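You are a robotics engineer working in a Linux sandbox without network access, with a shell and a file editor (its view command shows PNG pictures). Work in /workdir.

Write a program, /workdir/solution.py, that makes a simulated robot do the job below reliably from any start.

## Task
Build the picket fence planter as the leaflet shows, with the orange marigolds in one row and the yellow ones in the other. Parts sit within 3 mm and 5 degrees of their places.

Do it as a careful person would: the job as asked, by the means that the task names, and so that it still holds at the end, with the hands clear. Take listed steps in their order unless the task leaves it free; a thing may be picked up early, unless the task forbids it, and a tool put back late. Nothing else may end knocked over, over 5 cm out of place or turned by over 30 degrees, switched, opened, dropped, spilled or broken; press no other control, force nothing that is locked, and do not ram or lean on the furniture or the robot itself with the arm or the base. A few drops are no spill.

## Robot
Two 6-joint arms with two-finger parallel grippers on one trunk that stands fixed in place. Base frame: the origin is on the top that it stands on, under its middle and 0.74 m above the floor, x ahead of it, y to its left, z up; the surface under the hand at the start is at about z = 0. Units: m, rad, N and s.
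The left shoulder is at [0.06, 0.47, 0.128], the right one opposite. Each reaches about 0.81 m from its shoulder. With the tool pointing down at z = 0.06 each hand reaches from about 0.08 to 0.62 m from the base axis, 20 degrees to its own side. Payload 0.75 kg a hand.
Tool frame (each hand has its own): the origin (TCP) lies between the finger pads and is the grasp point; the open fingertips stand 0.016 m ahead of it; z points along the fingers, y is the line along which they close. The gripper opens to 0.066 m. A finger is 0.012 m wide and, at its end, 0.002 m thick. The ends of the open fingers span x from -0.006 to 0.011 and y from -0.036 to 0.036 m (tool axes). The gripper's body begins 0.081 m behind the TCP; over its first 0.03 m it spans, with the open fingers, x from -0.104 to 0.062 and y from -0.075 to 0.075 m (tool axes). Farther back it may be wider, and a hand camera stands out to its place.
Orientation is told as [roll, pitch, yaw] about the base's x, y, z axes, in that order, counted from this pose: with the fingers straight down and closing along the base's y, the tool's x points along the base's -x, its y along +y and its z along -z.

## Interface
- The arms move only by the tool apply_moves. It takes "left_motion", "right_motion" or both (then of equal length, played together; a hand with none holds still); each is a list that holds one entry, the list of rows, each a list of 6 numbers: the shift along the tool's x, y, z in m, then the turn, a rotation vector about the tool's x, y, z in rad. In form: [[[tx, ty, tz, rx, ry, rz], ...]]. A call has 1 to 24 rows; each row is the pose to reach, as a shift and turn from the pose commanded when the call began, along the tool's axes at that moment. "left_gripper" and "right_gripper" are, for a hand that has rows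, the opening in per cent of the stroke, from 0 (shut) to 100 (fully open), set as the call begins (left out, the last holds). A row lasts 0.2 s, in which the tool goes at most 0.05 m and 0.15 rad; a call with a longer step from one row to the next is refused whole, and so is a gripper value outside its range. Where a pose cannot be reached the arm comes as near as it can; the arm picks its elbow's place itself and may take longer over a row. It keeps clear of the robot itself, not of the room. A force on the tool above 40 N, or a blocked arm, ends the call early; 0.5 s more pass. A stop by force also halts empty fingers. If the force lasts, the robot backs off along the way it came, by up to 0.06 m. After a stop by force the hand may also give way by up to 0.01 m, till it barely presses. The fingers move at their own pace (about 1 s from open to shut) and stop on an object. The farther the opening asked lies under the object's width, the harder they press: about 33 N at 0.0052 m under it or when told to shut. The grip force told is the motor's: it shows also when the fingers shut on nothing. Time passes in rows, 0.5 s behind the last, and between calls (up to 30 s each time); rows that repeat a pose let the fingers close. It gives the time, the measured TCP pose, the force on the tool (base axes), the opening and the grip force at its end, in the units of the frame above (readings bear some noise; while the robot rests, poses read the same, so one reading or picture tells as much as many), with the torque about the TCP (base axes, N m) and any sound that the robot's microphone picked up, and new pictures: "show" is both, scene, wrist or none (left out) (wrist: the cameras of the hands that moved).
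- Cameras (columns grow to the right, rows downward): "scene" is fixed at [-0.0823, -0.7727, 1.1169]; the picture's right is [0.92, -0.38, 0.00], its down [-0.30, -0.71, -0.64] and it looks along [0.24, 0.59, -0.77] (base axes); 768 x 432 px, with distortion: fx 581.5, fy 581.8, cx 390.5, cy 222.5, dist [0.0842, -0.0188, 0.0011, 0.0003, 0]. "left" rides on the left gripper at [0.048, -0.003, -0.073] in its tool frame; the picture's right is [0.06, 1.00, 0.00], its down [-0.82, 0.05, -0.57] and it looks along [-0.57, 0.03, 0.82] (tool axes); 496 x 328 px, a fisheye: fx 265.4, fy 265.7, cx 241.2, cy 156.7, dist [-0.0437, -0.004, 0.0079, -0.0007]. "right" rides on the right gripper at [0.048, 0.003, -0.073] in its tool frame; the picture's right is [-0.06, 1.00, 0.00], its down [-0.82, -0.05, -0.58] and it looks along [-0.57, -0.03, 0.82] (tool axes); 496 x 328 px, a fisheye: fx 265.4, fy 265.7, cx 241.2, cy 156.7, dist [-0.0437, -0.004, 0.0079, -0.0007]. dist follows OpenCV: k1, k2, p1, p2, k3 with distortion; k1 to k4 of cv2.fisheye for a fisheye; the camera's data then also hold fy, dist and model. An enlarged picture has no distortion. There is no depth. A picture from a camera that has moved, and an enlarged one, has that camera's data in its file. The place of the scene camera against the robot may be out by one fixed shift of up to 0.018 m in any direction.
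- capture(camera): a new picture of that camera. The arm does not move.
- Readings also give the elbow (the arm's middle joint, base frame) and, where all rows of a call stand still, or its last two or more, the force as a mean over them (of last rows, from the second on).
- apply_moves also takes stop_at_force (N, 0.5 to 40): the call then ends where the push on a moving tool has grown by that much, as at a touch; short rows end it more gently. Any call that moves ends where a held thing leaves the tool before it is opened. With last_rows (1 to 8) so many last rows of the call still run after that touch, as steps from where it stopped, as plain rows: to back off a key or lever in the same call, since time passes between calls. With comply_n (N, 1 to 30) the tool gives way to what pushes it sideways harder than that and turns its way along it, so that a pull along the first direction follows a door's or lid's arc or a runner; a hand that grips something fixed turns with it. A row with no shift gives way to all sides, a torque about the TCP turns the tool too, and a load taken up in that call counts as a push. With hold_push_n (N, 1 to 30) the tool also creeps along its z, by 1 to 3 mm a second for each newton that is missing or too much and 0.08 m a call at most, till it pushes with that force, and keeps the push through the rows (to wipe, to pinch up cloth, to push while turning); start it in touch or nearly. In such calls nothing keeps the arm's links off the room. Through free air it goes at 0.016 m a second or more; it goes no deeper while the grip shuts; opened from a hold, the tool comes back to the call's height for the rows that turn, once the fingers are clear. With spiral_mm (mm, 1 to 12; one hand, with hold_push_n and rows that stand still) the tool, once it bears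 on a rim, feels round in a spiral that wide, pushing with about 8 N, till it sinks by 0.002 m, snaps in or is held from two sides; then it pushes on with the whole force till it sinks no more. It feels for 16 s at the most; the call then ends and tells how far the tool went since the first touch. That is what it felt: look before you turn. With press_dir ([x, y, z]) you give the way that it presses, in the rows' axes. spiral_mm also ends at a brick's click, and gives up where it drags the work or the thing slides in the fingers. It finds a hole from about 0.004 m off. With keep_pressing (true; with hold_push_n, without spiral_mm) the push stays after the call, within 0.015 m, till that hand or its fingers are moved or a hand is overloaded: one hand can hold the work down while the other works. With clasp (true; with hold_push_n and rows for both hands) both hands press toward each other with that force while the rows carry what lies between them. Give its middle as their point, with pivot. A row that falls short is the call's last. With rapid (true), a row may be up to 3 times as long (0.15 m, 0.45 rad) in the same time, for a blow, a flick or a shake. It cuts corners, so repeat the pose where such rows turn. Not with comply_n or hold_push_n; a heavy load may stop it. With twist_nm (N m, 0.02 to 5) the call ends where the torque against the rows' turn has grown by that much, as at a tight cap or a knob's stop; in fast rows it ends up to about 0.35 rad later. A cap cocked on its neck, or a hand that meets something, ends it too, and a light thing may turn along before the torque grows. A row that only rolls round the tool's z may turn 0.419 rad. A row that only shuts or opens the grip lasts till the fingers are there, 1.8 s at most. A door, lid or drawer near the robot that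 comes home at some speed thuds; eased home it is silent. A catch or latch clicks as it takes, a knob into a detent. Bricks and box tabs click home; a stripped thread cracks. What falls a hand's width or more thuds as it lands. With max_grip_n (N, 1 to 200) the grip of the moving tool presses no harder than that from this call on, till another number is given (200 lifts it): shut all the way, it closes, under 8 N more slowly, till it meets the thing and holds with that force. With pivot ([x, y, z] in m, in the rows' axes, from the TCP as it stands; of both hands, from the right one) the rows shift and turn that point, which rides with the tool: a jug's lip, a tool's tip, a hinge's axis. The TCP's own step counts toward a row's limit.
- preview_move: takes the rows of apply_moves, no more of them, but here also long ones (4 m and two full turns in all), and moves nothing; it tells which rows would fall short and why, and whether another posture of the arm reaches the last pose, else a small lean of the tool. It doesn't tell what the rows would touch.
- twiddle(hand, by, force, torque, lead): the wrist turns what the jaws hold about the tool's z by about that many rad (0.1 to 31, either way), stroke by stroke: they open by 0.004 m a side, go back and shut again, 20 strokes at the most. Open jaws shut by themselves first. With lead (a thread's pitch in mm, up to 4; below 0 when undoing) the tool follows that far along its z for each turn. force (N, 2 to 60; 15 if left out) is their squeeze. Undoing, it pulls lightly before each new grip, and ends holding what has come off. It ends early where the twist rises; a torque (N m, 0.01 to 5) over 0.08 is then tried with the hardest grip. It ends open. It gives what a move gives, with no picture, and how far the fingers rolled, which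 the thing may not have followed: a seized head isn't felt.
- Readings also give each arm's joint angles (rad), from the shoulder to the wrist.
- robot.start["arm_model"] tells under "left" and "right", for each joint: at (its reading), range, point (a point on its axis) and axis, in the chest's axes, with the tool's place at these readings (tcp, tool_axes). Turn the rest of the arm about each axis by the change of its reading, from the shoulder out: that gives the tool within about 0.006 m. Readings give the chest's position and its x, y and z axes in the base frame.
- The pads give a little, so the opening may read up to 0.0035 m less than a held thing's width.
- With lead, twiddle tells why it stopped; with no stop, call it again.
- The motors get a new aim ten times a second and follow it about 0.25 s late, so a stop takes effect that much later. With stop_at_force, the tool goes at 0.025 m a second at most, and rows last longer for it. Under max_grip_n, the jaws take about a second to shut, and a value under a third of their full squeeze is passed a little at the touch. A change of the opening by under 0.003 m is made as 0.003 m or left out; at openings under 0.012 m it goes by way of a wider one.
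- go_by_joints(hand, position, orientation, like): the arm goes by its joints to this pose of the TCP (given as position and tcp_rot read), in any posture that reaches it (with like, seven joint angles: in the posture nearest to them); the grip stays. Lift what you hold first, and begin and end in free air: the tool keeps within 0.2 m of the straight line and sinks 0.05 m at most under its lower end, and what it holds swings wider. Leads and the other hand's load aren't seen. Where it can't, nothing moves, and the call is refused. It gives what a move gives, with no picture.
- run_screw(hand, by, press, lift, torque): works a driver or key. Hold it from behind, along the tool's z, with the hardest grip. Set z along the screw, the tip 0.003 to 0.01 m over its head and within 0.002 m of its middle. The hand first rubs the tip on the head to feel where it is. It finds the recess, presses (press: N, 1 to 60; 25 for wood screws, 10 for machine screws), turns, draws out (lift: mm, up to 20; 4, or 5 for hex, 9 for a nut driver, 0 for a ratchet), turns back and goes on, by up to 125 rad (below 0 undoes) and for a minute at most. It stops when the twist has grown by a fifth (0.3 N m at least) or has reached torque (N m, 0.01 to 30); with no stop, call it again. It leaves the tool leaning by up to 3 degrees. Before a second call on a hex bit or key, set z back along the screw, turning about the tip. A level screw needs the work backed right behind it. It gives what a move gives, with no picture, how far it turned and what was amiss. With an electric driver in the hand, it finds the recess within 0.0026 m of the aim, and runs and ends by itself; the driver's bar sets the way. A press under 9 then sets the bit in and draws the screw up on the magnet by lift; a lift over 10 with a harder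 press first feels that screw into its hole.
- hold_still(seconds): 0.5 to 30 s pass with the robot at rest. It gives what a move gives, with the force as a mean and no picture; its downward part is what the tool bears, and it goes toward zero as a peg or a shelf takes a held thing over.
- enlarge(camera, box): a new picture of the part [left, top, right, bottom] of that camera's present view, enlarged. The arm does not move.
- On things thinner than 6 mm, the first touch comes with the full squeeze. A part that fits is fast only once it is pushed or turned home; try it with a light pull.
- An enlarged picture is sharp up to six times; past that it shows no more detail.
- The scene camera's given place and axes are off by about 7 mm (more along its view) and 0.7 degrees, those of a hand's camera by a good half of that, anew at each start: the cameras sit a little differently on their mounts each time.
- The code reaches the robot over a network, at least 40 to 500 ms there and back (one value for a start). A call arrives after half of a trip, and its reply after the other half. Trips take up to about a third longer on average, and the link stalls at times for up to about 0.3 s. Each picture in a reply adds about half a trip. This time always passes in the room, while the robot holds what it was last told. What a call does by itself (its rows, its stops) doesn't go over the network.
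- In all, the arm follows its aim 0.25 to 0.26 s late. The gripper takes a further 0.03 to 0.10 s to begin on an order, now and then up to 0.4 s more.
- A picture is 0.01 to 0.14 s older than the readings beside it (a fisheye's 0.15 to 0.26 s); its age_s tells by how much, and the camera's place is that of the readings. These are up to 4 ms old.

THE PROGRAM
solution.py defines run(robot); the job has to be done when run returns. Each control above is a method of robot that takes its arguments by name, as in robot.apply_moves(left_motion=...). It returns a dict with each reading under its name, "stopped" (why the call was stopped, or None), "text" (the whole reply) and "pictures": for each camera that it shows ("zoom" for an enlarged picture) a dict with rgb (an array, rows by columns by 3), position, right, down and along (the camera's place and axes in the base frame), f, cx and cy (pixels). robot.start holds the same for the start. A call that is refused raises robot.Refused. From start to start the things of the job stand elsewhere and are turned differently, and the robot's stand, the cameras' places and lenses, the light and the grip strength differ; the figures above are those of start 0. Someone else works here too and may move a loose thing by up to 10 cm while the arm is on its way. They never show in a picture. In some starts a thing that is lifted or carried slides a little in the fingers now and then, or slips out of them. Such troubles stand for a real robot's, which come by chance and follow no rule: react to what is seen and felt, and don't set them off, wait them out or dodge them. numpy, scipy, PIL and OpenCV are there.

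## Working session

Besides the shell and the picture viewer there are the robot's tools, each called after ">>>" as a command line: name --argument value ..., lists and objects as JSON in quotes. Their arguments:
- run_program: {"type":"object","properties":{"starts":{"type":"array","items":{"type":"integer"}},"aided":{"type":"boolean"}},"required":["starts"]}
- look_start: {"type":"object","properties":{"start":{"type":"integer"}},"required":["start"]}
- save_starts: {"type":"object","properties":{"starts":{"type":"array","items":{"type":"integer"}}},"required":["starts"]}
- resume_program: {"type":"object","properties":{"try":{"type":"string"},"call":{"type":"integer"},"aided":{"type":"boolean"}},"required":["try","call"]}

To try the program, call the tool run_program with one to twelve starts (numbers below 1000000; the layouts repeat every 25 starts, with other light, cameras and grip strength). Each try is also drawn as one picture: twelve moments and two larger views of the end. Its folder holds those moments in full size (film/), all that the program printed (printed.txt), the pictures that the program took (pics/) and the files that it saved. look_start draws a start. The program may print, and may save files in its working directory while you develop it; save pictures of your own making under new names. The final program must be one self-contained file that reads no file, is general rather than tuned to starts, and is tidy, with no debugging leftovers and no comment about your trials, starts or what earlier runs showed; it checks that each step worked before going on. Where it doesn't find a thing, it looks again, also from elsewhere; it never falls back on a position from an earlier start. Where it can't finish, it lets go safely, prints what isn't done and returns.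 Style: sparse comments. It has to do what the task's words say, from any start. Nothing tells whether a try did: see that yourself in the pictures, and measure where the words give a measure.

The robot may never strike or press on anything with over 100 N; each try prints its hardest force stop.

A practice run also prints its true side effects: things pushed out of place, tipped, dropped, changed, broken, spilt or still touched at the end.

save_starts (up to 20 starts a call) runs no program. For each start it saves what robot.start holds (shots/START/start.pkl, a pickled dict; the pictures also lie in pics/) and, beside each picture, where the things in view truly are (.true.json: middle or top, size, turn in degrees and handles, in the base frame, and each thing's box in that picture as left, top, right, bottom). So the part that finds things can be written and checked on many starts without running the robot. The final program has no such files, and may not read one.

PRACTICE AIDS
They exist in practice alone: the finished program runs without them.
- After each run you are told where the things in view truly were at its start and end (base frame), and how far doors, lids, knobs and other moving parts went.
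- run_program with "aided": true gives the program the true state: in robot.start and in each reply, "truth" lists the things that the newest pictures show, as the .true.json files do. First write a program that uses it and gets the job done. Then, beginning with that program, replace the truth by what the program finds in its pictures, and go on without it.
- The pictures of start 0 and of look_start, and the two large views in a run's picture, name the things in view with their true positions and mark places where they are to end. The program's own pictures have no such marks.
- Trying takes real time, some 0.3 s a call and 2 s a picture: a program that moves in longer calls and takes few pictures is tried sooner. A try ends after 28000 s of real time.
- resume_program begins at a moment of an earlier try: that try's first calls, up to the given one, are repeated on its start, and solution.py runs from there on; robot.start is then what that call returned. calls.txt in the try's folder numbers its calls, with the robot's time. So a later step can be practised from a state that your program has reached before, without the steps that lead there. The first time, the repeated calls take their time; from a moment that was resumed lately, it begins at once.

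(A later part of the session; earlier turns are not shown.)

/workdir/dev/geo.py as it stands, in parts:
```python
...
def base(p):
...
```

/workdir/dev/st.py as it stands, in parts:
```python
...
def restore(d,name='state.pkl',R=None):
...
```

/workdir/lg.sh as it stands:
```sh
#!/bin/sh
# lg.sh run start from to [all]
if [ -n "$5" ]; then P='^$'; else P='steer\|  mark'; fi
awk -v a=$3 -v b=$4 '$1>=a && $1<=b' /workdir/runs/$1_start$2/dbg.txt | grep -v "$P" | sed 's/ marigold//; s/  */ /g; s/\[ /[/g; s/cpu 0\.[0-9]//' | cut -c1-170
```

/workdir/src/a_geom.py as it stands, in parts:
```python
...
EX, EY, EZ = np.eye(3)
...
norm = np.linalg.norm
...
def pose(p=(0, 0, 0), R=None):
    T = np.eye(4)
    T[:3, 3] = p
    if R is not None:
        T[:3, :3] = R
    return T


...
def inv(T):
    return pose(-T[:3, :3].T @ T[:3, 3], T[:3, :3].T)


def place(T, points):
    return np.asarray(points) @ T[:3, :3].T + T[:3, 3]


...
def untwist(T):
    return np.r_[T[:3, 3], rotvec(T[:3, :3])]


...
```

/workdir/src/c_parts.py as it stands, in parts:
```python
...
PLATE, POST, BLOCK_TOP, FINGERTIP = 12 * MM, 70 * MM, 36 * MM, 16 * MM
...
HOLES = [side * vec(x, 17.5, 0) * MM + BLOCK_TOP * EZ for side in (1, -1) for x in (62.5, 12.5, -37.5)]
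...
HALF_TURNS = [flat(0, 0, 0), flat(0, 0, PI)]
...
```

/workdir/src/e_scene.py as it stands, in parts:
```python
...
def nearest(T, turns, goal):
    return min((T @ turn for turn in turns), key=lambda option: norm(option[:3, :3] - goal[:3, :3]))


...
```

```bash
cd /workdir; for s in 4 6 7 8 10 11; do echo == $s; grep "LEAN\|NUDGE\|FINAL\|TROUBLE" runs/024_start$s/dbg.txt | sed "s/^ *[0-9]* c[0-9]* //; s/np.float64//g; s/['(),]//g; s/  */ /g; s/\[ /[/g; s/LEAN est//; s/NUDGE/ N/; s/ cost//" | cut -c1-170; done
```

```text
== 4
TROUBLE the yellow marigold is not where it was [build advance fetch pick_up locate]
 mid [-1.7 2.1] head [-3.6 4.2] true 5y[-1.7 2.3] t4
 N right 1.7 way [0.77 -0.64] slant -0.23 shift -0.4 sh 0.86
 mid [1.9 2. ] head [4. 3.8] true 5y[1.3 2.1] t4
 N right 2.0 way [-0.83 -0.56] slant -0.12 shift -0.4 sh 0.82
 mid [1.8 -1.2] head [3.2 -2.8] true 5y[1. -1.9] t3
 mid [-1.4 -2.5] head [-3.6 -5.1] true 3y[-2.4 -0.9] t4
 N left 0.4 way [0.27 0.96] slant 0.00 shift 0.3 sh 0.93
 mid [-1.4 1.6] head [-3.4 4. ] true 3y[-2. 3.1] t4
 mid [2. 1.2] head [4.2 1.7] true 4y[1.1 1.4] t3
 N right 0.4 way [-0.85 -0.53] slant -0.23 shift 0.6 sh 0.81
 mid [-1.1 -1.3] head [-1.9 -3.2] true 4y[-2.2 -1.3] t2
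 mid [2.5 3.1] head [5.6 6.8] true 1o[2.4 3.3] t4
 N right 0.0 way [-0.63 -0.77] slant 0.00 shift 0.6 sh 0.91
 mid [0.4 -2.5] head [1.3 -6. ] true 1o[-0.1 -2.5] t3
 N right 0.0 way [-0.21 0.98] slant 0.00 shift -0.1 sh 0.92
 mid [-1.4 2.1] head [-2.2 4.1] true 1o[-0.8 1.6] t2
 mid [-1. -2.9] head [-1.5 -6. ] true 2o[-0.3 -2.1] t3
 N right 0.0 way [0.25 0.97] slant 0.00 shift -0.2 sh 0.97
 mid [-1. 1.7] head [-1.3 3. ] true 2o[0. 1.8] t2
 mid [2.5 -1.8] head [5.4 -4.5] true 0o[3. -3.2] t4
 N right 0.0 way [-0.77 0.63] slant 0.00 shift -0.9 sh 0.85
 mid [-2.8 -2.1] head [-5.6 -4.8] true 0o[-2. -2.7] t4
 N right 0.0 way [0.76 0.65] slant 0.00 shift 1.1 sh 0.95
 mid [1.2 2.2] head [2.1 3.9] true 0o[1.4 1. ] t2
FINAL 0o[1.4 1. ] t2 1o[-0.8 1.6] t2 2o[-1. 1.9] t2 3y[-1. 3.] t4 4y[-1.2 -1.4] t2 5y[1.9 -2. ] t3 est [2.5 2.4 2.7 1.2 2.4 2.4]
== 6
 mid [1.8 -2. ] head [4.1 -4.3] true 1y[2.3 -1. ] t4
 mid [-1.4 -2.2] head [-2. -5.2] true 0y[-1.4 -0.8] t3
 mid [-1.3 -2.3] head [-2.5 -4.5] true 2y[-1.1 -2.4] t4
 N left 0.4 way [0.69 0.72] slant -0.00 shift -0.9 sh 0.63
 mid [1.9 -2.3] head [3.6 -4.2] true 2y[2. -1.7] t4
 N left 0.4 way [-0.81 0.58] slant -0.23 shift -0.5 sh 0.89
 mid [-2.1 -2.1] head [-3.6 -3.9] true 2y[-2. -1.3] t4
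 N left 0.3 way [0.63 0.77] slant 0.00 shift -0.9 sh 0.77
 mid [0.6 0.4] head [1.1 0.4] true 2y[0.3 1.5] t0
 mid [2.1 -3. ] head [4.6 -6.4] true 4o[2.3 -2.5] t4
 N right 0.0 way [-0.64 0.77] slant 0.00 shift -1.0 sh 0.68
 mid [2.2 2.4] head [4.4 5. ] true 4o[1.9 2.5] t4
 N right 0.0 way [-0.59 -0.8 ] slant -0.00 shift -0.0 sh 0.73
 mid [1.5 -3.3] head [3.3 -6.7] true 4o[1.4 -2.4] t4
 N right 0.0 way [-0.49 0.87] slant -0.00 shift -0.4 sh 0.62
 mid [-1.5 0.7] head [-3.2 0.4] true 4o[-2.3 1. ] t2
 mid [2.4 2.2] head [5.9 4.7] true 5o[2.2 3.3] t4
 N right 0.2 way [-0.72 -0.7 ] slant -0.25 shift -0.3 sh 0.61
 mid [-1.8 -2. ] head [-2.2 -3. ] true 5o[-1.2 -0.4] t1
 N right 0.2 way [0.73 0.68] slant 0.25 shift 0.2 sh 0.94
 mid [2.4 2. ] head [6. 4.5] true 5o[3.2 3.2] t4
 N right 0.2 way [-0.74 -0.68] slant -0.25 shift 0.1 sh 0.60
 mid [-0.6 -2.6] head [0.2 -4.9] true 5o[-0.3 -1.5] t2
 mid [2.4 -3. ] head [5.3 -6.4] true 3o[2.1 -2.3] t4
 N right 0.0 way [-0.69 0.72] slant 0.00 shift -0.0 sh 0.86
 mid [-0.3 2.1] head [0.4 4.7] true 3o[-0.4 3. ] t3
FINAL 0y[-1.5 -1.8] t4 1y[1.3 -0.9] t4 2y[0.2 0.5] t0 3o[-0.4 3. ] t3 4o[-2.3 1. ] t2 5o[-0.3 -1.5] t2 est [2.1 2.1 2.0 0.4 2.6 2.4]
== 7
TROUBLE the base is not where it was [advance deliver insert watch]
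TROUBLE the short panel does not go in [build advance deliver insert]
TROUBLE the short panel does not go in [build advance deliver insert]
 mid [2.1 -2.4] head [3.9 -3.9] true 2y[1.5 -1.6] t4
 N left 0.5 way [-0.82 0.57] slant 0.20 shift -0.1 sh 0.81
 mid [-2.2 -2.3] head [-4.5 -3.8] true 2y[-1.3 -1.3] t4
 N right 0.1 way [0.76 0.65] slant -0.00 shift 0.1 sh 0.75
 mid [0.6 1.2] head [1. 3.4] true 2y[0.4 1.3] t3
 mid [1.2 -2.9] head [2.2 -5. ] true 1y[1.2 -2.6] t4
 N left 1.4 way [-0.69 0.72] slant -0.20 shift -0.1 sh 0.78
 mid [-2.3 -2.7] head [-4.4 -4.5] true 1y[-1.5 -0.9] t4
 N left 1.2 way [0.81 0.59] slant -0.20 shift -0.5 sh 0.82
 mid [1.8 -2.6] head [3.6 -4.2] true 1y[1.9 -2. ] t4
 N left 0.8 way [-0.66 0.75] slant -0.20 shift 0.7 sh 0.75
 mid [-2.7 1.3] head [-4.4 3.8] true 1y[-2. 1.3] t4
 N left 1.9 way [0.75 -0.66] slant 0.20 shift 0.0 sh 0.71
 mid [1.7 0.7] head [3.6 2.5] true 1y[1.6 1.6] t4
 mid [1.9 -2.8] head [4.2 -4.9] true 0y[1.7 -1.5] t4
 N left 0.1 way [-0.65 0.76] slant 0.00 shift 0.5 sh 0.81
 mid [-1.4 1.2] head [-1.1 3.1] true 0y[-0.8 1.6] t3
 mid [2.4 -3.4] head [5.2 -7. ] true 5o[2.3 -3. ] t4
 N right 0.2 way [-0.46 0.89] slant 0.00 shift -0.0 sh 0.74
 mid [1.7 2.3] head [4.4 4.5] true 5o[2.1 2. ] t4
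 N right 0.4 way [-0.43 -0.9 ] slant -0.00 shift -1.4 sh 0.66
 mid [1.9 -1.9] head [4.9 -2.8] true 5o[2.4 -1.6] t3
 N left 0.3 way [-0.77 0.64] slant -0.00 shift -0.3 sh 0.69
 mid [-0.1 2.6] head [0.5 5.9] true 5o[0.1 2.9] t3
 mid [-2.7 -2.8] head [-6.1 -5.4] true 3o[-2.2 -2.7] t4
 N right 0.0 way [0.74 0.67] slant 0.00 shift 0.4 sh 0.89
 mid [2.7 0.8] head [5.7 0.5] true 3o[2.5 1.1] t3
 N right 0.1 way [-0.97 -0.26] slant -0.00 shift -0.1 sh 0.92
 mid [-1.9 -2.7] head [-3.4 -6. ] true 3o[-2.2 -2.7] t3
 N right 0.0 way [0.49 0.87] slant 0.00 shift 1.1 sh 0.78
 mid [0.9 2.6] head [1.5 5.2] true 3o[1.2 2.6] t3
 mid [2.6 -2.8] head [5.7 -6.2] true 4o[2.6 -2.1] t4
 N right 0.1 way [-0.54 0.84] slant 0.00 shift 1.6 sh 0.93
 mid [2.4 3. ] head [5.2 5.7] true 4o[2.4 2.9] t4
 N right 0.0 way [-0.68 -0.73] slant 0.00 shift -0.6 sh 0.91
 mid [0.2 -2. ] head [1.1 -4.7] true 4o[-0.2 -1.8] t2
FINAL 0y[-1.4 2.4] t3 1y[1. 2.4] t4 2y[-0.3 2.1] t3 3o[1.2 2.6] t3 4o[-0.2 -1.8] t2 5o[2.3 3.4] t4 est [2.2 2.8 3.7 2.4 2.6 1.6]
== 8
 mid [-1.7 -1.4] head [-3.9 -3. ] true 1y[-2.2 -1.7] t4
 mid [1.8 -1.2] head [3.6 -2.9] true 2y[1.3 -1.3] t4
 mid [-1.8 1.9] head [-4.2 4.1] true 0y[-2. 1.9] t4
 N right 0.0 way [0.73 -0.69] slant 0.00 shift 0.3 sh 0.89
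 mid [2. -0.8] head [3.6 -1.1] true 0y[1.5 -0.9] t2
 mid [-2.5 -2.4] head [-5.4 -5.2] true 5o[-2.7 -2.7] t4
 N left 0.0 way [0.72 0.7 ] slant -0.00 shift 0.0 sh 0.66
 mid [2.6 0.6] head [5.6 0.7] true 5o[2.7 -0.2] t3
 N left 0.8 way [-0.81 -0.59] slant 0.00 shift 0.4 sh 0.96
 mid [0.4 -2.5] head [1.3 -5.5] true 5o[0.4 -2.3] t3
 mid [-2.9 -1.4] head [-6.7 -3.3] true 3o[-3.4 -2.2] t4
 N right 0.1 way [0.89 0.45] slant -0.00 shift -0.1 sh 0.80
 mid [2.3 -1.5] head [3.8 -3.2] true 3o[2. -1.9] t3
 N right 0.3 way [-0.75 0.66] slant 0.23 shift -0.2 sh 0.73
 mid [-2.4 0.3] head [-5.7 0.8] true 3o[-2.4 0.5] t3
 mid [0.1 -2. ] head [-0.2 -5.2] true 4o[-0.1 -2.7] t3
FINAL 0y[1.5 -0.9] t3 1y[-2.2 -1.7] t4 2y[1.7 -2.2] t4 3o[-2.4 0.5] t3 4o[-0.1 -2.7] t3 5o[2.7 -2.4] t4 est [2.1 2.2 3.0 2.3 2.5 2.2]
== 10
 mid [1.5 -2.1] head [2.3 -4.3] true 2y[1.3 -1.3] t3
 N right 3.2 way [-0.94 0.34] slant -0.25 shift 0.4 sh 0.78
 mid [-1.6 -2.4] head [-3.9 -4.6] true 2y[-1.9 -1.7] t4
 N left 0.5 way [0.67 0.74] slant -0.12 shift 0.5 sh 0.68
 mid [2.3 -0. ] head [4.5 0.4] true 2y[1.3 0.9] t3
 mid [-1.1 0.2] head [-1.9 1.2] true 0y[-2. 1.9] t3
 mid [1.9 -2.9] head [3.8 -5.9] true 1y[1.3 -2.2] t4
 mid [-1.9 -3.4] head [-4. -6.8] true 4o[-2.4 -2.7] t4
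 N right 0.0 way [0.54 0.84] slant 0.00 shift 0.3 sh 0.96
 mid [1.7 1.1] head [3. 2.3] true 4o[0.9 2.2] t2
 mid [-1.9 -3.8] head [-4. -7.6] true 5o[-2.7 -2.7] t4
 N right 0.1 way [0.63 0.77] slant 0.00 shift 0.3 sh 0.93
 mid [-2.2 1.8] head [-4.2 4.5] true 5o[-2.1 3.1] t4
 N right 0.0 way [0.64 -0.76] slant 0.00 shift 0.0 sh 0.92
 mid [1.3 -2. ] head [1.7 -2.4] true 5o[0.9 -1. ] t0
 mid [-2.1 2.1] head [-4.9 4.6] true 3o[-2.3 2.7] t4
 N right 0.0 way [0.7 -0.72] slant 0.00 shift 0.2 sh 0.90
 mid [0.9 -1.8] head [0.9 -3. ] true 3o[0.7 -1.4] t1
FINAL 0y[-2. 1.9] t3 1y[0.9 -1.3] t4 2y[1.3 0.9] t3 3o[0.7 -1.4] t1 4o[1.8 2.6] t2 5o[0.9 -1. ] t0 est [2.3 2.2 2.3 2.8 1.7 2.9]
== 11
TROUBLE the long panel does not go in [build advance deliver insert]
 mid [0.2 1.9] head [-1.2 3.9] true 4y[-1.2 2.3] t4
 mid [2.6 2. ] head [2.9 4.4] true 3y[0.8 1.4] t3
 N left 0.3 way [-0.42 -0.91] slant -0.00 shift 0.6 sh 0.78
 mid [-0.3 -0.9] head [-2.7 -1.7] true 3y[-2.2 -1.6] t3
 mid [2.5 0.3] head [3.7 0.1] true 5y[0.8 1.2] t2
 N right 0.8 way [-0.94 -0.35] slant -0.12 shift -0.2 sh 0.88
 mid [0.1 -2.3] head [-1. -4.6] true 5y[-1.2 -1.9] t3
 mid [4.4 2.7] head [7.5 6.2] true 2o[2.1 2.9] t4
 N left 0.1 way [-0.67 -0.74] slant -0.00 shift 0.8 sh 0.92
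 mid [0.6 -2.4] head [-0.5 -4.9] true 2o[-0.8 -2.2] t3
 N left 0.0 way [0.07 1. ] slant 0.00 shift -0.2 sh 0.68
 mid [-0.4 1.4] head [-2.3 3.1] true 2o[-1.8 1.8] t2
 mid [4.3 2.1] head [7.5 4.9] true 1o[2.1 2.8] t4
 N right 0.0 way [-0.85 -0.52] slant -0.00 shift 0.4 sh 0.80
 mid [-2.4 1.5] head [-5.8 3.5] true 1o[-3.5 2.5] t4
 N right 0.3 way [0.76 -0.65] slant -0.25 shift -0.3 sh 0.71
 mid [1.8 -2.3] head [2.4 -4. ] true 1o[1.5 -1.5] t2
 N left 0.0 way [-0.53 0.85] slant -0.00 shift -0.5 sh 0.67
 mid [-2.1 1. ] head [-4.9 2.6] true 1o[-2.5 1.5] t3
 mid [-0.7 2.2] head [-0.8 4.1] true 0o[-1.5 1.5] t2
FINAL 0o[-1.5 1.5] t2 1o[-2.5 1.5] t3 2o[-2.5 1.5] t3 3y[-2.5 -1.5] t4 4y[-2.5 2.5] t4 5y[-2.5 -1.5] t4 est [2.1 3.3 2.3 2.6 2.4 1.5]
```

```bash
cd /workdir; cd dev && python - <<'E'
from st import *
R=[]
for d in sorted(glob.glob('/workdir/runs/02[12]_start*')):
    sc=restore(d,'end.pkl')
    if not all(f.known and f.pose[2,2]>.9 for f in sc.flowers): continue
    N=nearest(sc.base.pose@pose(PLATE*EZ),HALF_TURNS,sc.block.pose);r=[]
    for Bk in (sc.block.pose,N):
        E=[]
        for f in sc.flowers:
            h=place(inv(Bk)@f.pose,f.kind.shape.heart*EZ);h=min((h-x for x in HOLES),key=lambda v:norm(v[:2]))[:2]*1000
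            E.append(h-np.sign(h)*(f.kind.shape.heart*1000-18)*.05)
        r+=list(np.median(E,axis=0))
    R.append(r+list(untwist(inv(N)@sc.block.pose)*1000))
print(np.sqrt(np.mean(np.square(R),axis=0)).round(2))
E
cd ..; grep -n TROUBLE runs/024_start7/dbg.txt runs/024_start11/dbg.txt | cut -c1-100; t=$(grep -m1 TROUBLE runs/024_start7/dbg.txt | awk '{print $1}'); ./lg.sh 024 7 $((t-75)) $((t+40)) | cut -c1-120
```

```text
[0.6  0.57 0.68 0.58 0.6  0.6  0.3  3.18 1.2  2.56]
runs/024_start7/dbg.txt:59: 231 c115 TROUBLE the base is not where it was ['advance', 'deliver', 'in
runs/024_start7/dbg.txt:339: 809 c449 TROUBLE the short panel does not go in ['build', 'advance', 'd
runs/024_start7/dbg.txt:365: 839 c475 TROUBLE the short panel does not go in ['build', 'advance', 'd
runs/024_start11/dbg.txt:192: 428 c255 TROUBLE the long panel does not go in ['build', 'advance', 'd
 171 c86 find -> stem block sh [0.76] (array([298., -100., 0.]), array([0., 0., 1.])) 
 171 c86 find -> leaflet sh [0.57 0.15 0.13] (array([702., 51., 0.]), array([0., 0., 1.])) cpu 2.5
 171 c86 find -> base sh [0.53] (array([463., -56., 0.]), array([0., 0., 1.])) cpu 1.2
 171 c86 find -> long panel holder sh [0.62] (array([276., 262., 0.]), array([0., 0., 1.])) cpu 1.2
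 171 c86 find -> short panel holder sh [0.58] (array([487., -359., 0.]), array([0., 0., 1.])) 
 171 c86 find -> flower stand sh [0.79 0.66] (array([311., 118., 0.]), array([0., 0., 1.])) 
 171 c86 find -> flower stand sh [0.66] (array([352., -224., 0.]), array([0., 0., 1.])) 
 171 c86 find -> carton sh [0.72 0.28 0.18] (array([722., -578., 0.]), array([0., 0., 1.])) 
 171 c86 find_flowers -> [0.67 0.52 0.54] 
 171 c86 find_flowers -> [0.56 0.57 0.5 ] 
 171 c86 trust [0.05 0.22 0.39 0.41 0.45 0.5 0.51 0.51 0.67 0.68 0.7 0.72] 26
 171 c86 left [-1.9 0.4 1.3 0.8 -5.5 2.9 2.9 5.3 -2.3 -41.5 -43.8 76.4 -3.8 3.6 4.5 -1.8 -7.1 7.9]
 171 c86 right [0.4 -3.1 0. 0.4 1.7 -9.3 -9.3 -3.2 0.7 39.4 0.5 -17.6 -3.4 0.5 3.4 -3.8 -6.3 -4.6]
 171 c86 pick -> right stem block cost 0.06 tip[0. 0. 15.] z[0.26 0. -0.97] x[-1. 0. -0.3] w56 at [298. -100. 0.] cpu 1.
 192 c90 locate stem block OK sh 0.87 n 433 last 0.86/213 tries 2 [1.5 -0.1 0.6 -0.9 0.4 -0.3] fit002.jpg
 192 c90 pick -> right stem block cost 0.07 tip[0. 0. 15.] z[0.26 0. -0.97] x[-1. 0. -0.3] w56 at [298. -99. 1.] cpu 1.4
 197 c92 locate stem block OK sh 0.74 n 582 last 0.93/148 tries 2 [-0. -0. -0.1 -1.4 -0.5 -0.1] fit003.jpg
 205 c100 jaws -> right gap 55.0 
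 210 c105 insert right cost 0.00 stop -1 at [0. 0. 12.]
 231 c115 TROUBLE the base is not where it was ['advance', 'deliver', 'insert', 'watch']
 232 c116 jaws -> right gap 55.0 
 232 c116 search ['base']
 255 c126 find -> base sh [0.47] (array([495., -59., 0.]), array([0., 0., 1.])) 
 255 c126 insert right cost 0.13 stop -1 at [0. 0. 12.]
```

```bash
cd /workdir && cat mk.sh && wc -l src/*.py && cat dev/x3.py
```

```text
#!/bin/sh
# mk.sh final | mk.sh <mode>
cd /workdir
if [ "$1" = final ]; then cat src/*.py > solution.py; else (cat src/*.py dev/hooks.py; echo "MODE='$1'"; [ -n "$2" ] && cat $2) > solution.py; fi
python -c "import ast;ast.parse(open('/workdir/solution.py').read())" && wc -l solution.py
  168 src/a_geom.py
  272 src/b_vision.py
  192 src/c_parts.py
  174 src/d_arm.py
  355 src/e_scene.py
  123 src/f_motion.py
  217 src/g_plan.py
  529 src/h_job.py
 2030 total
def _rel(s,f):
    seat=s.placed().get(f)
    if not seat: return None
    off=place(inv(seat.parent.pose@seat.local)@f.pose,[f.kind.hull.middle,f.kind.shape.heart*EZ])[:,:2]*1000
    return 'est mid %s head %s'%(off[0].round(1),off[1].round(1))
def _tru(s,only=None):
    T=s.scene.robot.capture(camera='scene').get('truth',[])
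    for a in ('left','right'): T=T+s.scene.robot.capture(camera=a).get('truth',[])
    b=[t for t in T if t['name']=='stem block']
    if not b: return
    B=nearest(flat(*b[0]['centre'][:2],b[0]['yaw']*DEG),HALF_TURNS,s.scene.block.pose);o={}
    for t in T:
        if 'mari' in t['name'] and t['tilt']<20:
            p=place(inv(B),t['centre']);k=int(np.argmin([norm((p-h)[:2]) for h in HOLES]))
            o[k]='%d%s%s t%s'%(k,'oy'[t['size'][2]<.12],((p-HOLES[k])[:2]*1000).round(1),t['tilt'])
    return ' '.join(v for k,v in sorted(o.items()) if only is None or norm((place(inv(s.scene.block.pose),only.pose[:3,3])-HOLES[k])[:2])<.01)
_ck=Observer.check
def _ck2(s,w,placed,move=False):
    _ck(s,w,placed,move)
    if move and len(placed)==1: dbg('LEAN',_rel(s,placed[0][0]),'true',_tru(s,placed[0][0]))
    elif move: dbg('FINAL',_tru(s),'est',[round(astray(f,s.placed()[f])*1000,1) for f in s.scene.flowers])
Observer.check=_ck2
_nd=Builder.nudge
def _nd2(s,f,n):
    _S['fits']=[];P=f.pose;_nd(s,f,n);ft=_S['fits'][0]
    dbg('NUDGE',n.arm.name,'cost %.1f way'%n.cost,(n.way@s.scene.block.pose[:3,:3])[:2].round(2),'slant %.2f'%n.pose[2,1],'shift %.1f sh %.2f'%(1000*n.way@(ft.pose-P)[:3,3],ft.share))
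Builder.nudge=_nd2
```

```bash
cd /workdir && cat src/g_plan.py
```

```text
# ---------------------------------------------------------------- choosing grips

Seat = namedtuple("Seat", "parent local entry hover stops")
Placing = namedtuple("Placing", "cost seat local stop")
Pick = namedtuple("Pick", "cost arm part grip turn")
Meeting = namedtuple("Meeting", "cost q grip turn")
Nudge = namedtuple("Nudge", "cost arm pose way")
NO_WAY = Placing(np.inf, None, None, None)
BACK_OFF = 50 * MM
HAND_OVER = 2.5
PAST_UPRIGHT, JAW_PLAY = 3.3 * MM, 1.2 * MM


def sits(part, seat):
    off = nearest(inv(seat.parent.pose @ seat.local) @ part.pose, part.kind.turns, pose())
    mouth = part.kind.hull.feet + seat.entry * EZ
    return norm(place(off, mouth) - mouth, axis=1).max() < 3 * MM and off[2, 2] > np.cos(5.5 * DEG)


def astray(part, seat):
    """How far the part's middle is from its place."""
    middle = part.kind.hull.middle
    return norm((place(part.pose, middle) - place(seat.parent.pose @ seat.local, middle))[:2])


def strain(room, stations, floor=0.0):
    """The cost of passing through stations, each a tool pose and an opening; infinite if barred."""
    arm, postures, space = room.arm, [], FAR
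    for T, _ in stations:
        postures.append(arm.solve(T))
        if postures[-1] is None or np.abs(postures[-1] - postures[0]).max() > 1.2:
            return np.inf
    for T, gap in stations:
        space = min(space, room.hand(T, gap, floor))
        if space < 0.8 * MM:
            return np.inf
    if any(room.forearm(q) < 6 * MM for q in postures):
        return np.inf
    return 4 * max(0.3 - min(map(arm.ease, postures)), 0) + 2 * max(1 - space / (4.5 * MM), 0)


class Planner:
    """Finds ways for one kind of part into its seats, with hand-overs where one arm cannot do it all."""

    def __init__(self, scene, kind, seats=(), coming=(), skip=()):
        self.scene, self.kind, self.seats, self.coming = scene, kind, seats, coming
        self.rooms = {arm: Room(scene, arm, skip, True, coming) for arm in scene.arms}
        self.known = {}

    def recall(self, work, arm, grip, *more):
        key = work.__name__, arm, grip.pose.tobytes(), more
            self.known[key] = work(arm, grip, *more)

    def try_seat(self, arm, grip, seat, local):
        home = seat.parent.pose @ local @ grip.pose
        best = NO_WAY
        if arm.solve(shifted(home, seat.hover * EZ)) is not None:
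            for stop, extra in seat.stops:
                T, loose = shifted(home, stop * EZ), grip.loose
                if extra < best.cost:
                    cost = extra + strain(self.rooms[arm], [
                        (T, loose), (T, grip.width), (backed(T, 20 * MM), loose), (backed(T, BACK_OFF), loose),
                        (shifted(home, (stop + seat.hover) / 2 * EZ), loose), (shifted(home, seat.hover * EZ), loose)])
                    best = min(best, Placing(cost, seat, local, stop), key=lambda p: p.cost)
        return best

    def placing(self, arm, grip):
        return min((self.try_seat(arm, grip, seat, seat.local @ turn) for seat in self.seats for turn in self.kind.turns),
                   key=lambda p: p.cost)

    def offers(self, arm, grip):
        """Postures in which the arm holds the part out to the other one."""
        middle, rolls, postures = place(inv(grip.pose), self.kind.hull.middle), range(0, 360, 45), []
        for spot, yaw, pitch, roll in itertools.product(((0.26, 0, 0.26), (0.33, 0, 0.28)), (40, 65, 90, 115), (25, 45, 65), rolls):
            R = rot(EZ * -arm.side * yaw * DEG) @ rot(EY * -pitch * DEG) @ DOWN @ rot(EZ * roll * DEG)
            postures.append(arm.solve(pose(spot - R @ middle, R), 0.2))
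        return sorted((q for q in postures if q is not None), key=lambda q: -arm.ease(q))

    def meeting(self, arm, held, grip):
        taker, (points, berth) = self.scene.other(arm), hand_skin(round(grip.opening / MM))
        for turn in self.kind.turns:
            relative = inv(held.pose) @ turn @ grip.pose
            if norm(place(relative, FINGERTIP * EZ) - FINGERTIP * EZ) < 17 * MM:
                continue
            offers = [q for q in self.recall(self.offers, arm, held) if taker.solve(arm.tool(q) @ relative, 0.2) is not None]
            if offers and all((hand_shape(round(gap / MM)).distance(place(backed(relative, by), points)) - berth).min() > 5 * MM
                              for gap in (held.width, held.loose) for by in (0, BACK_OFF / 2)):
                for q in offers:
                    given, taken = arm.tool(q), arm.tool(q) @ relative
                    if all(strain(self.rooms[who], [(T, STROKE), (backed(T, BACK_OFF), STROKE)]) < 0.5
                           for who, T in ((arm, given), (taker, taken))):
                        return q, turn
        return None

    def hand_over(self, arm, held, more):
        """The best hand-over after which the part gets home with so many more of them at most."""
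        taker = self.scene.other(arm)
        costs = [grip.cost + self.onward(taker, grip, more) + (arm.load.reluctance(taker, grip) if arm.load else 0)
                 for grip in self.kind.grips]
        for cost, grip in sorted(zip(costs, self.kind.grips), key=lambda pair: pair[0])[:30]:
            met = self.meeting(arm, held, grip) if cost < np.inf else None
            if met:
                return Meeting(cost + HAND_OVER, met[0], grip, met[1])
        return Meeting(np.inf, None, None, None)

    def onward(self, arm, grip, hand_overs):
        if not self.seats:
            return 0.0
        cost = self.recall(self.placing, arm, grip).cost
        if hand_overs and cost > HAND_OVER + 0.5:
            cost = min(cost, self.recall(self.hand_over, arm, grip, hand_overs - 1).cost)
        return cost

    def picks(self, part, arm):
        room = Room(self.scene, arm, [part], True, self.coming)
        floor = np.clip(part.points()[:, 2].min(), -2 * MM, 0) - 2 * MM
        for grip in self.kind.grips:
            options = []
            for turn in self.kind.turns:
                T = part.pose @ turn @ grip.pose
                if T[2, 2] < -0.3 and abs(T[2, 1]) < 0.75:
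                    stations = [(backed(T, by), grip.opening) for by in (0, 20 * MM, BACK_OFF)]
                    stations += [(T, grip.width), (shifted(T, BACK_OFF * EZ), grip.width)]
                    cost = grip.cost + part.reluctance(arm, grip) + 3 * abs(T[2, 1]) + strain(room, stations, floor)
                    options.append(Pick(cost, arm, part, grip, turn))
            yield from sorted((p for p in options if p.cost < np.inf), key=lambda p: p.cost)[:1]

    def pick(self, parts):
        picks = sorted((p for part in parts for arm in self.scene.arms for p in self.picks(part, arm)), key=lambda p: p.cost)
        best, least = None, np.inf
        for hand_overs in range(3):
            for pick in picks:
                if pick.cost + hand_overs * (HAND_OVER + 0.5) + 0.2 < least:
                    total = pick.cost + self.onward(pick.arm, pick.grip, hand_overs)
                    if total < least:
                        best, least = pick._replace(cost=total), total
        return best


class Planting:
    """Chooses the rows and the order of the holes so that no flower bars the way for a later one."""
    KINDS = (ORANGE, YELLOW)
    LAYOUTS = [frozenset((hole, (hole // 3 + swap) % 2) for hole in range(6)) for swap in (0, 1)]

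    def __init__(self, scene):
        stops = [(BLOCK_TOP - depth * MM, cost) for depth, cost in ((28, 0), (20, 0.2), (15, 0.7), (11, 1.6))]
        self.scene, self.planned_at = scene, pose()
        self.seats = [Seat(scene.block, pose(hole - BLOCK_TOP * EZ), BLOCK_TOP, BLOCK_TOP + 48 * MM, stops) for hole in HOLES]

    @cache
    def effort(self, hole, colour, planted):
        scene, kind = self.scene, self.KINDS[colour]
        coming = [(self.KINDS[c].hull, scene.block.pose @ self.seats[h].local) for h, c in planted]
        planner = Planner(scene, kind, [self.seats[hole]], coming, scene.flowers)
        costs = []
        for arm in scene.arms:
            costs.append(9.0)
            for grip in sorted(kind.grips, key=lambda g: g.cost):
                if grip.pose[2, 2] < 0 and grip.cost + 0.5 < costs[-1]:
                    costs[-1] = min(costs[-1], grip.cost + planner.placing(arm, grip).cost)
        return min(costs) + 0.3 * min(max(costs), 4)

    def choices(self, planted, layout):
        """The flowers that may come next, each with the least effort to finish after it."""
        wanted = layout - planted
        return [(self.effort(*step, planted) + min(self.choices(planted | {step}, layout), default=[0])[0], step)
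                for step in wanted if step[1] == min(colour for _, colour in wanted)]

    def next(self):
        """The kind of flower that is due and its holes; None when all are in."""
        if norm(place(self.scene.block.pose, HOLES) - place(self.planned_at, HOLES), axis=1).max() > 15 * MM:
            self.planned_at = self.scene.block.pose
            self.effort.cache_clear()
        standing = {(hole, self.KINDS[1] is flower.kind) for hole, seat in enumerate(self.seats)
                    for flower in self.scene.flowers if flower.known and sits(flower, seat)}
        most = max(len(layout & standing) for layout in self.LAYOUTS)
        choices = sorted(choice for layout in self.LAYOUTS if len(layout & standing) == most
                         for choice in self.choices(layout & standing, layout))
        if not choices:
            return None
        holes = {hole for effort, (hole, _) in choices if effort < choices[0][0] + 0.6}
        return self.KINDS[choices[0][1][1]], [self.seats[hole] for hole in sorted(holes)]


def nudges(scene, flower, seat):
    """Poses in which one closing finger tips a leaning flower's head just past the upright, where it stays."""
    heart = place(flower.pose, flower.kind.shape.heart * EZ)
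    lean = (heart - (seat.parent.pose @ seat.local)[:3, 3])[:2]
    for arm in scene.arms:
        room = Room(scene, arm, [flower], True)
        for aside in np.arange(-40, 41, 10) * DEG:
            way = heading(np.arctan2(-lean[1], -lean[0]) + aside)
            travel = norm(lean) * np.cos(aside) + np.sqrt(max(PAST_UPRIGHT ** 2 - (norm(lean) * np.sin(aside)) ** 2, 0))
            for tilt, slant, roll in itertools.product(np.arange(-72, 73, 12) * DEG, (0, 0.25, -0.25), HALF_TURNS):
                R = rot(way * tilt) @ frame(-EZ, cross(EZ, way)) @ rot(EX * slant)
                T = pose(heart + (travel + JAW_PLAY) * way, R) @ roll @ pose((5 * MM - FINGERTIP) * EZ)
                cost = strain(room, [(backed(T, by), STROKE) for by in (0, 20 * MM, BACK_OFF)] + [(T, 38 * MM)])
                if cost < np.inf:
                    yield Nudge(cost + 3 * aside ** 2 + abs(slant) + 0.2 * tilt ** 2, arm, T, way)


def clear_seats(scene, arm):
    """Free places on the table where the arm can lay its load down; the roomiest first."""
    kind, held, room = arm.load.kind, inv(arm.load.local), Room(scene, arm, alone=True)
    rest = min(kind.rests, key=lambda T: min((T @ turn @ held)[2, 2] for turn in kind.turns))
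    spots = [(arm.chain.shoulder * (1, 1, 0) + out * heading(-arm.side * yaw * DEG), -arm.side * yaw * DEG)
             for out in (0.36, 0.4, 0.32, 0.44, 0.28, 0.48) for yaw in range(-10, 100, 8)]
    for berth, turn in itertools.product((50, 35, 20), (0, 0.8, -0.8, 1.6, -1.6)):
        for spot, yaw in spots:
            T = flat(*spot[:2], yaw + turn)
            if (abs(spot[1]) < 0.5 and norm(spot - scene.base.pose[:3, 3]) > 0.22
                    and room.around(place(T @ rest, kind.hull.skin(12 * MM)), berth * MM, -1) > 0):
                yield Seat(Spot(T), rest, 0, BACK_OFF, [(3 * MM, 0)])
```

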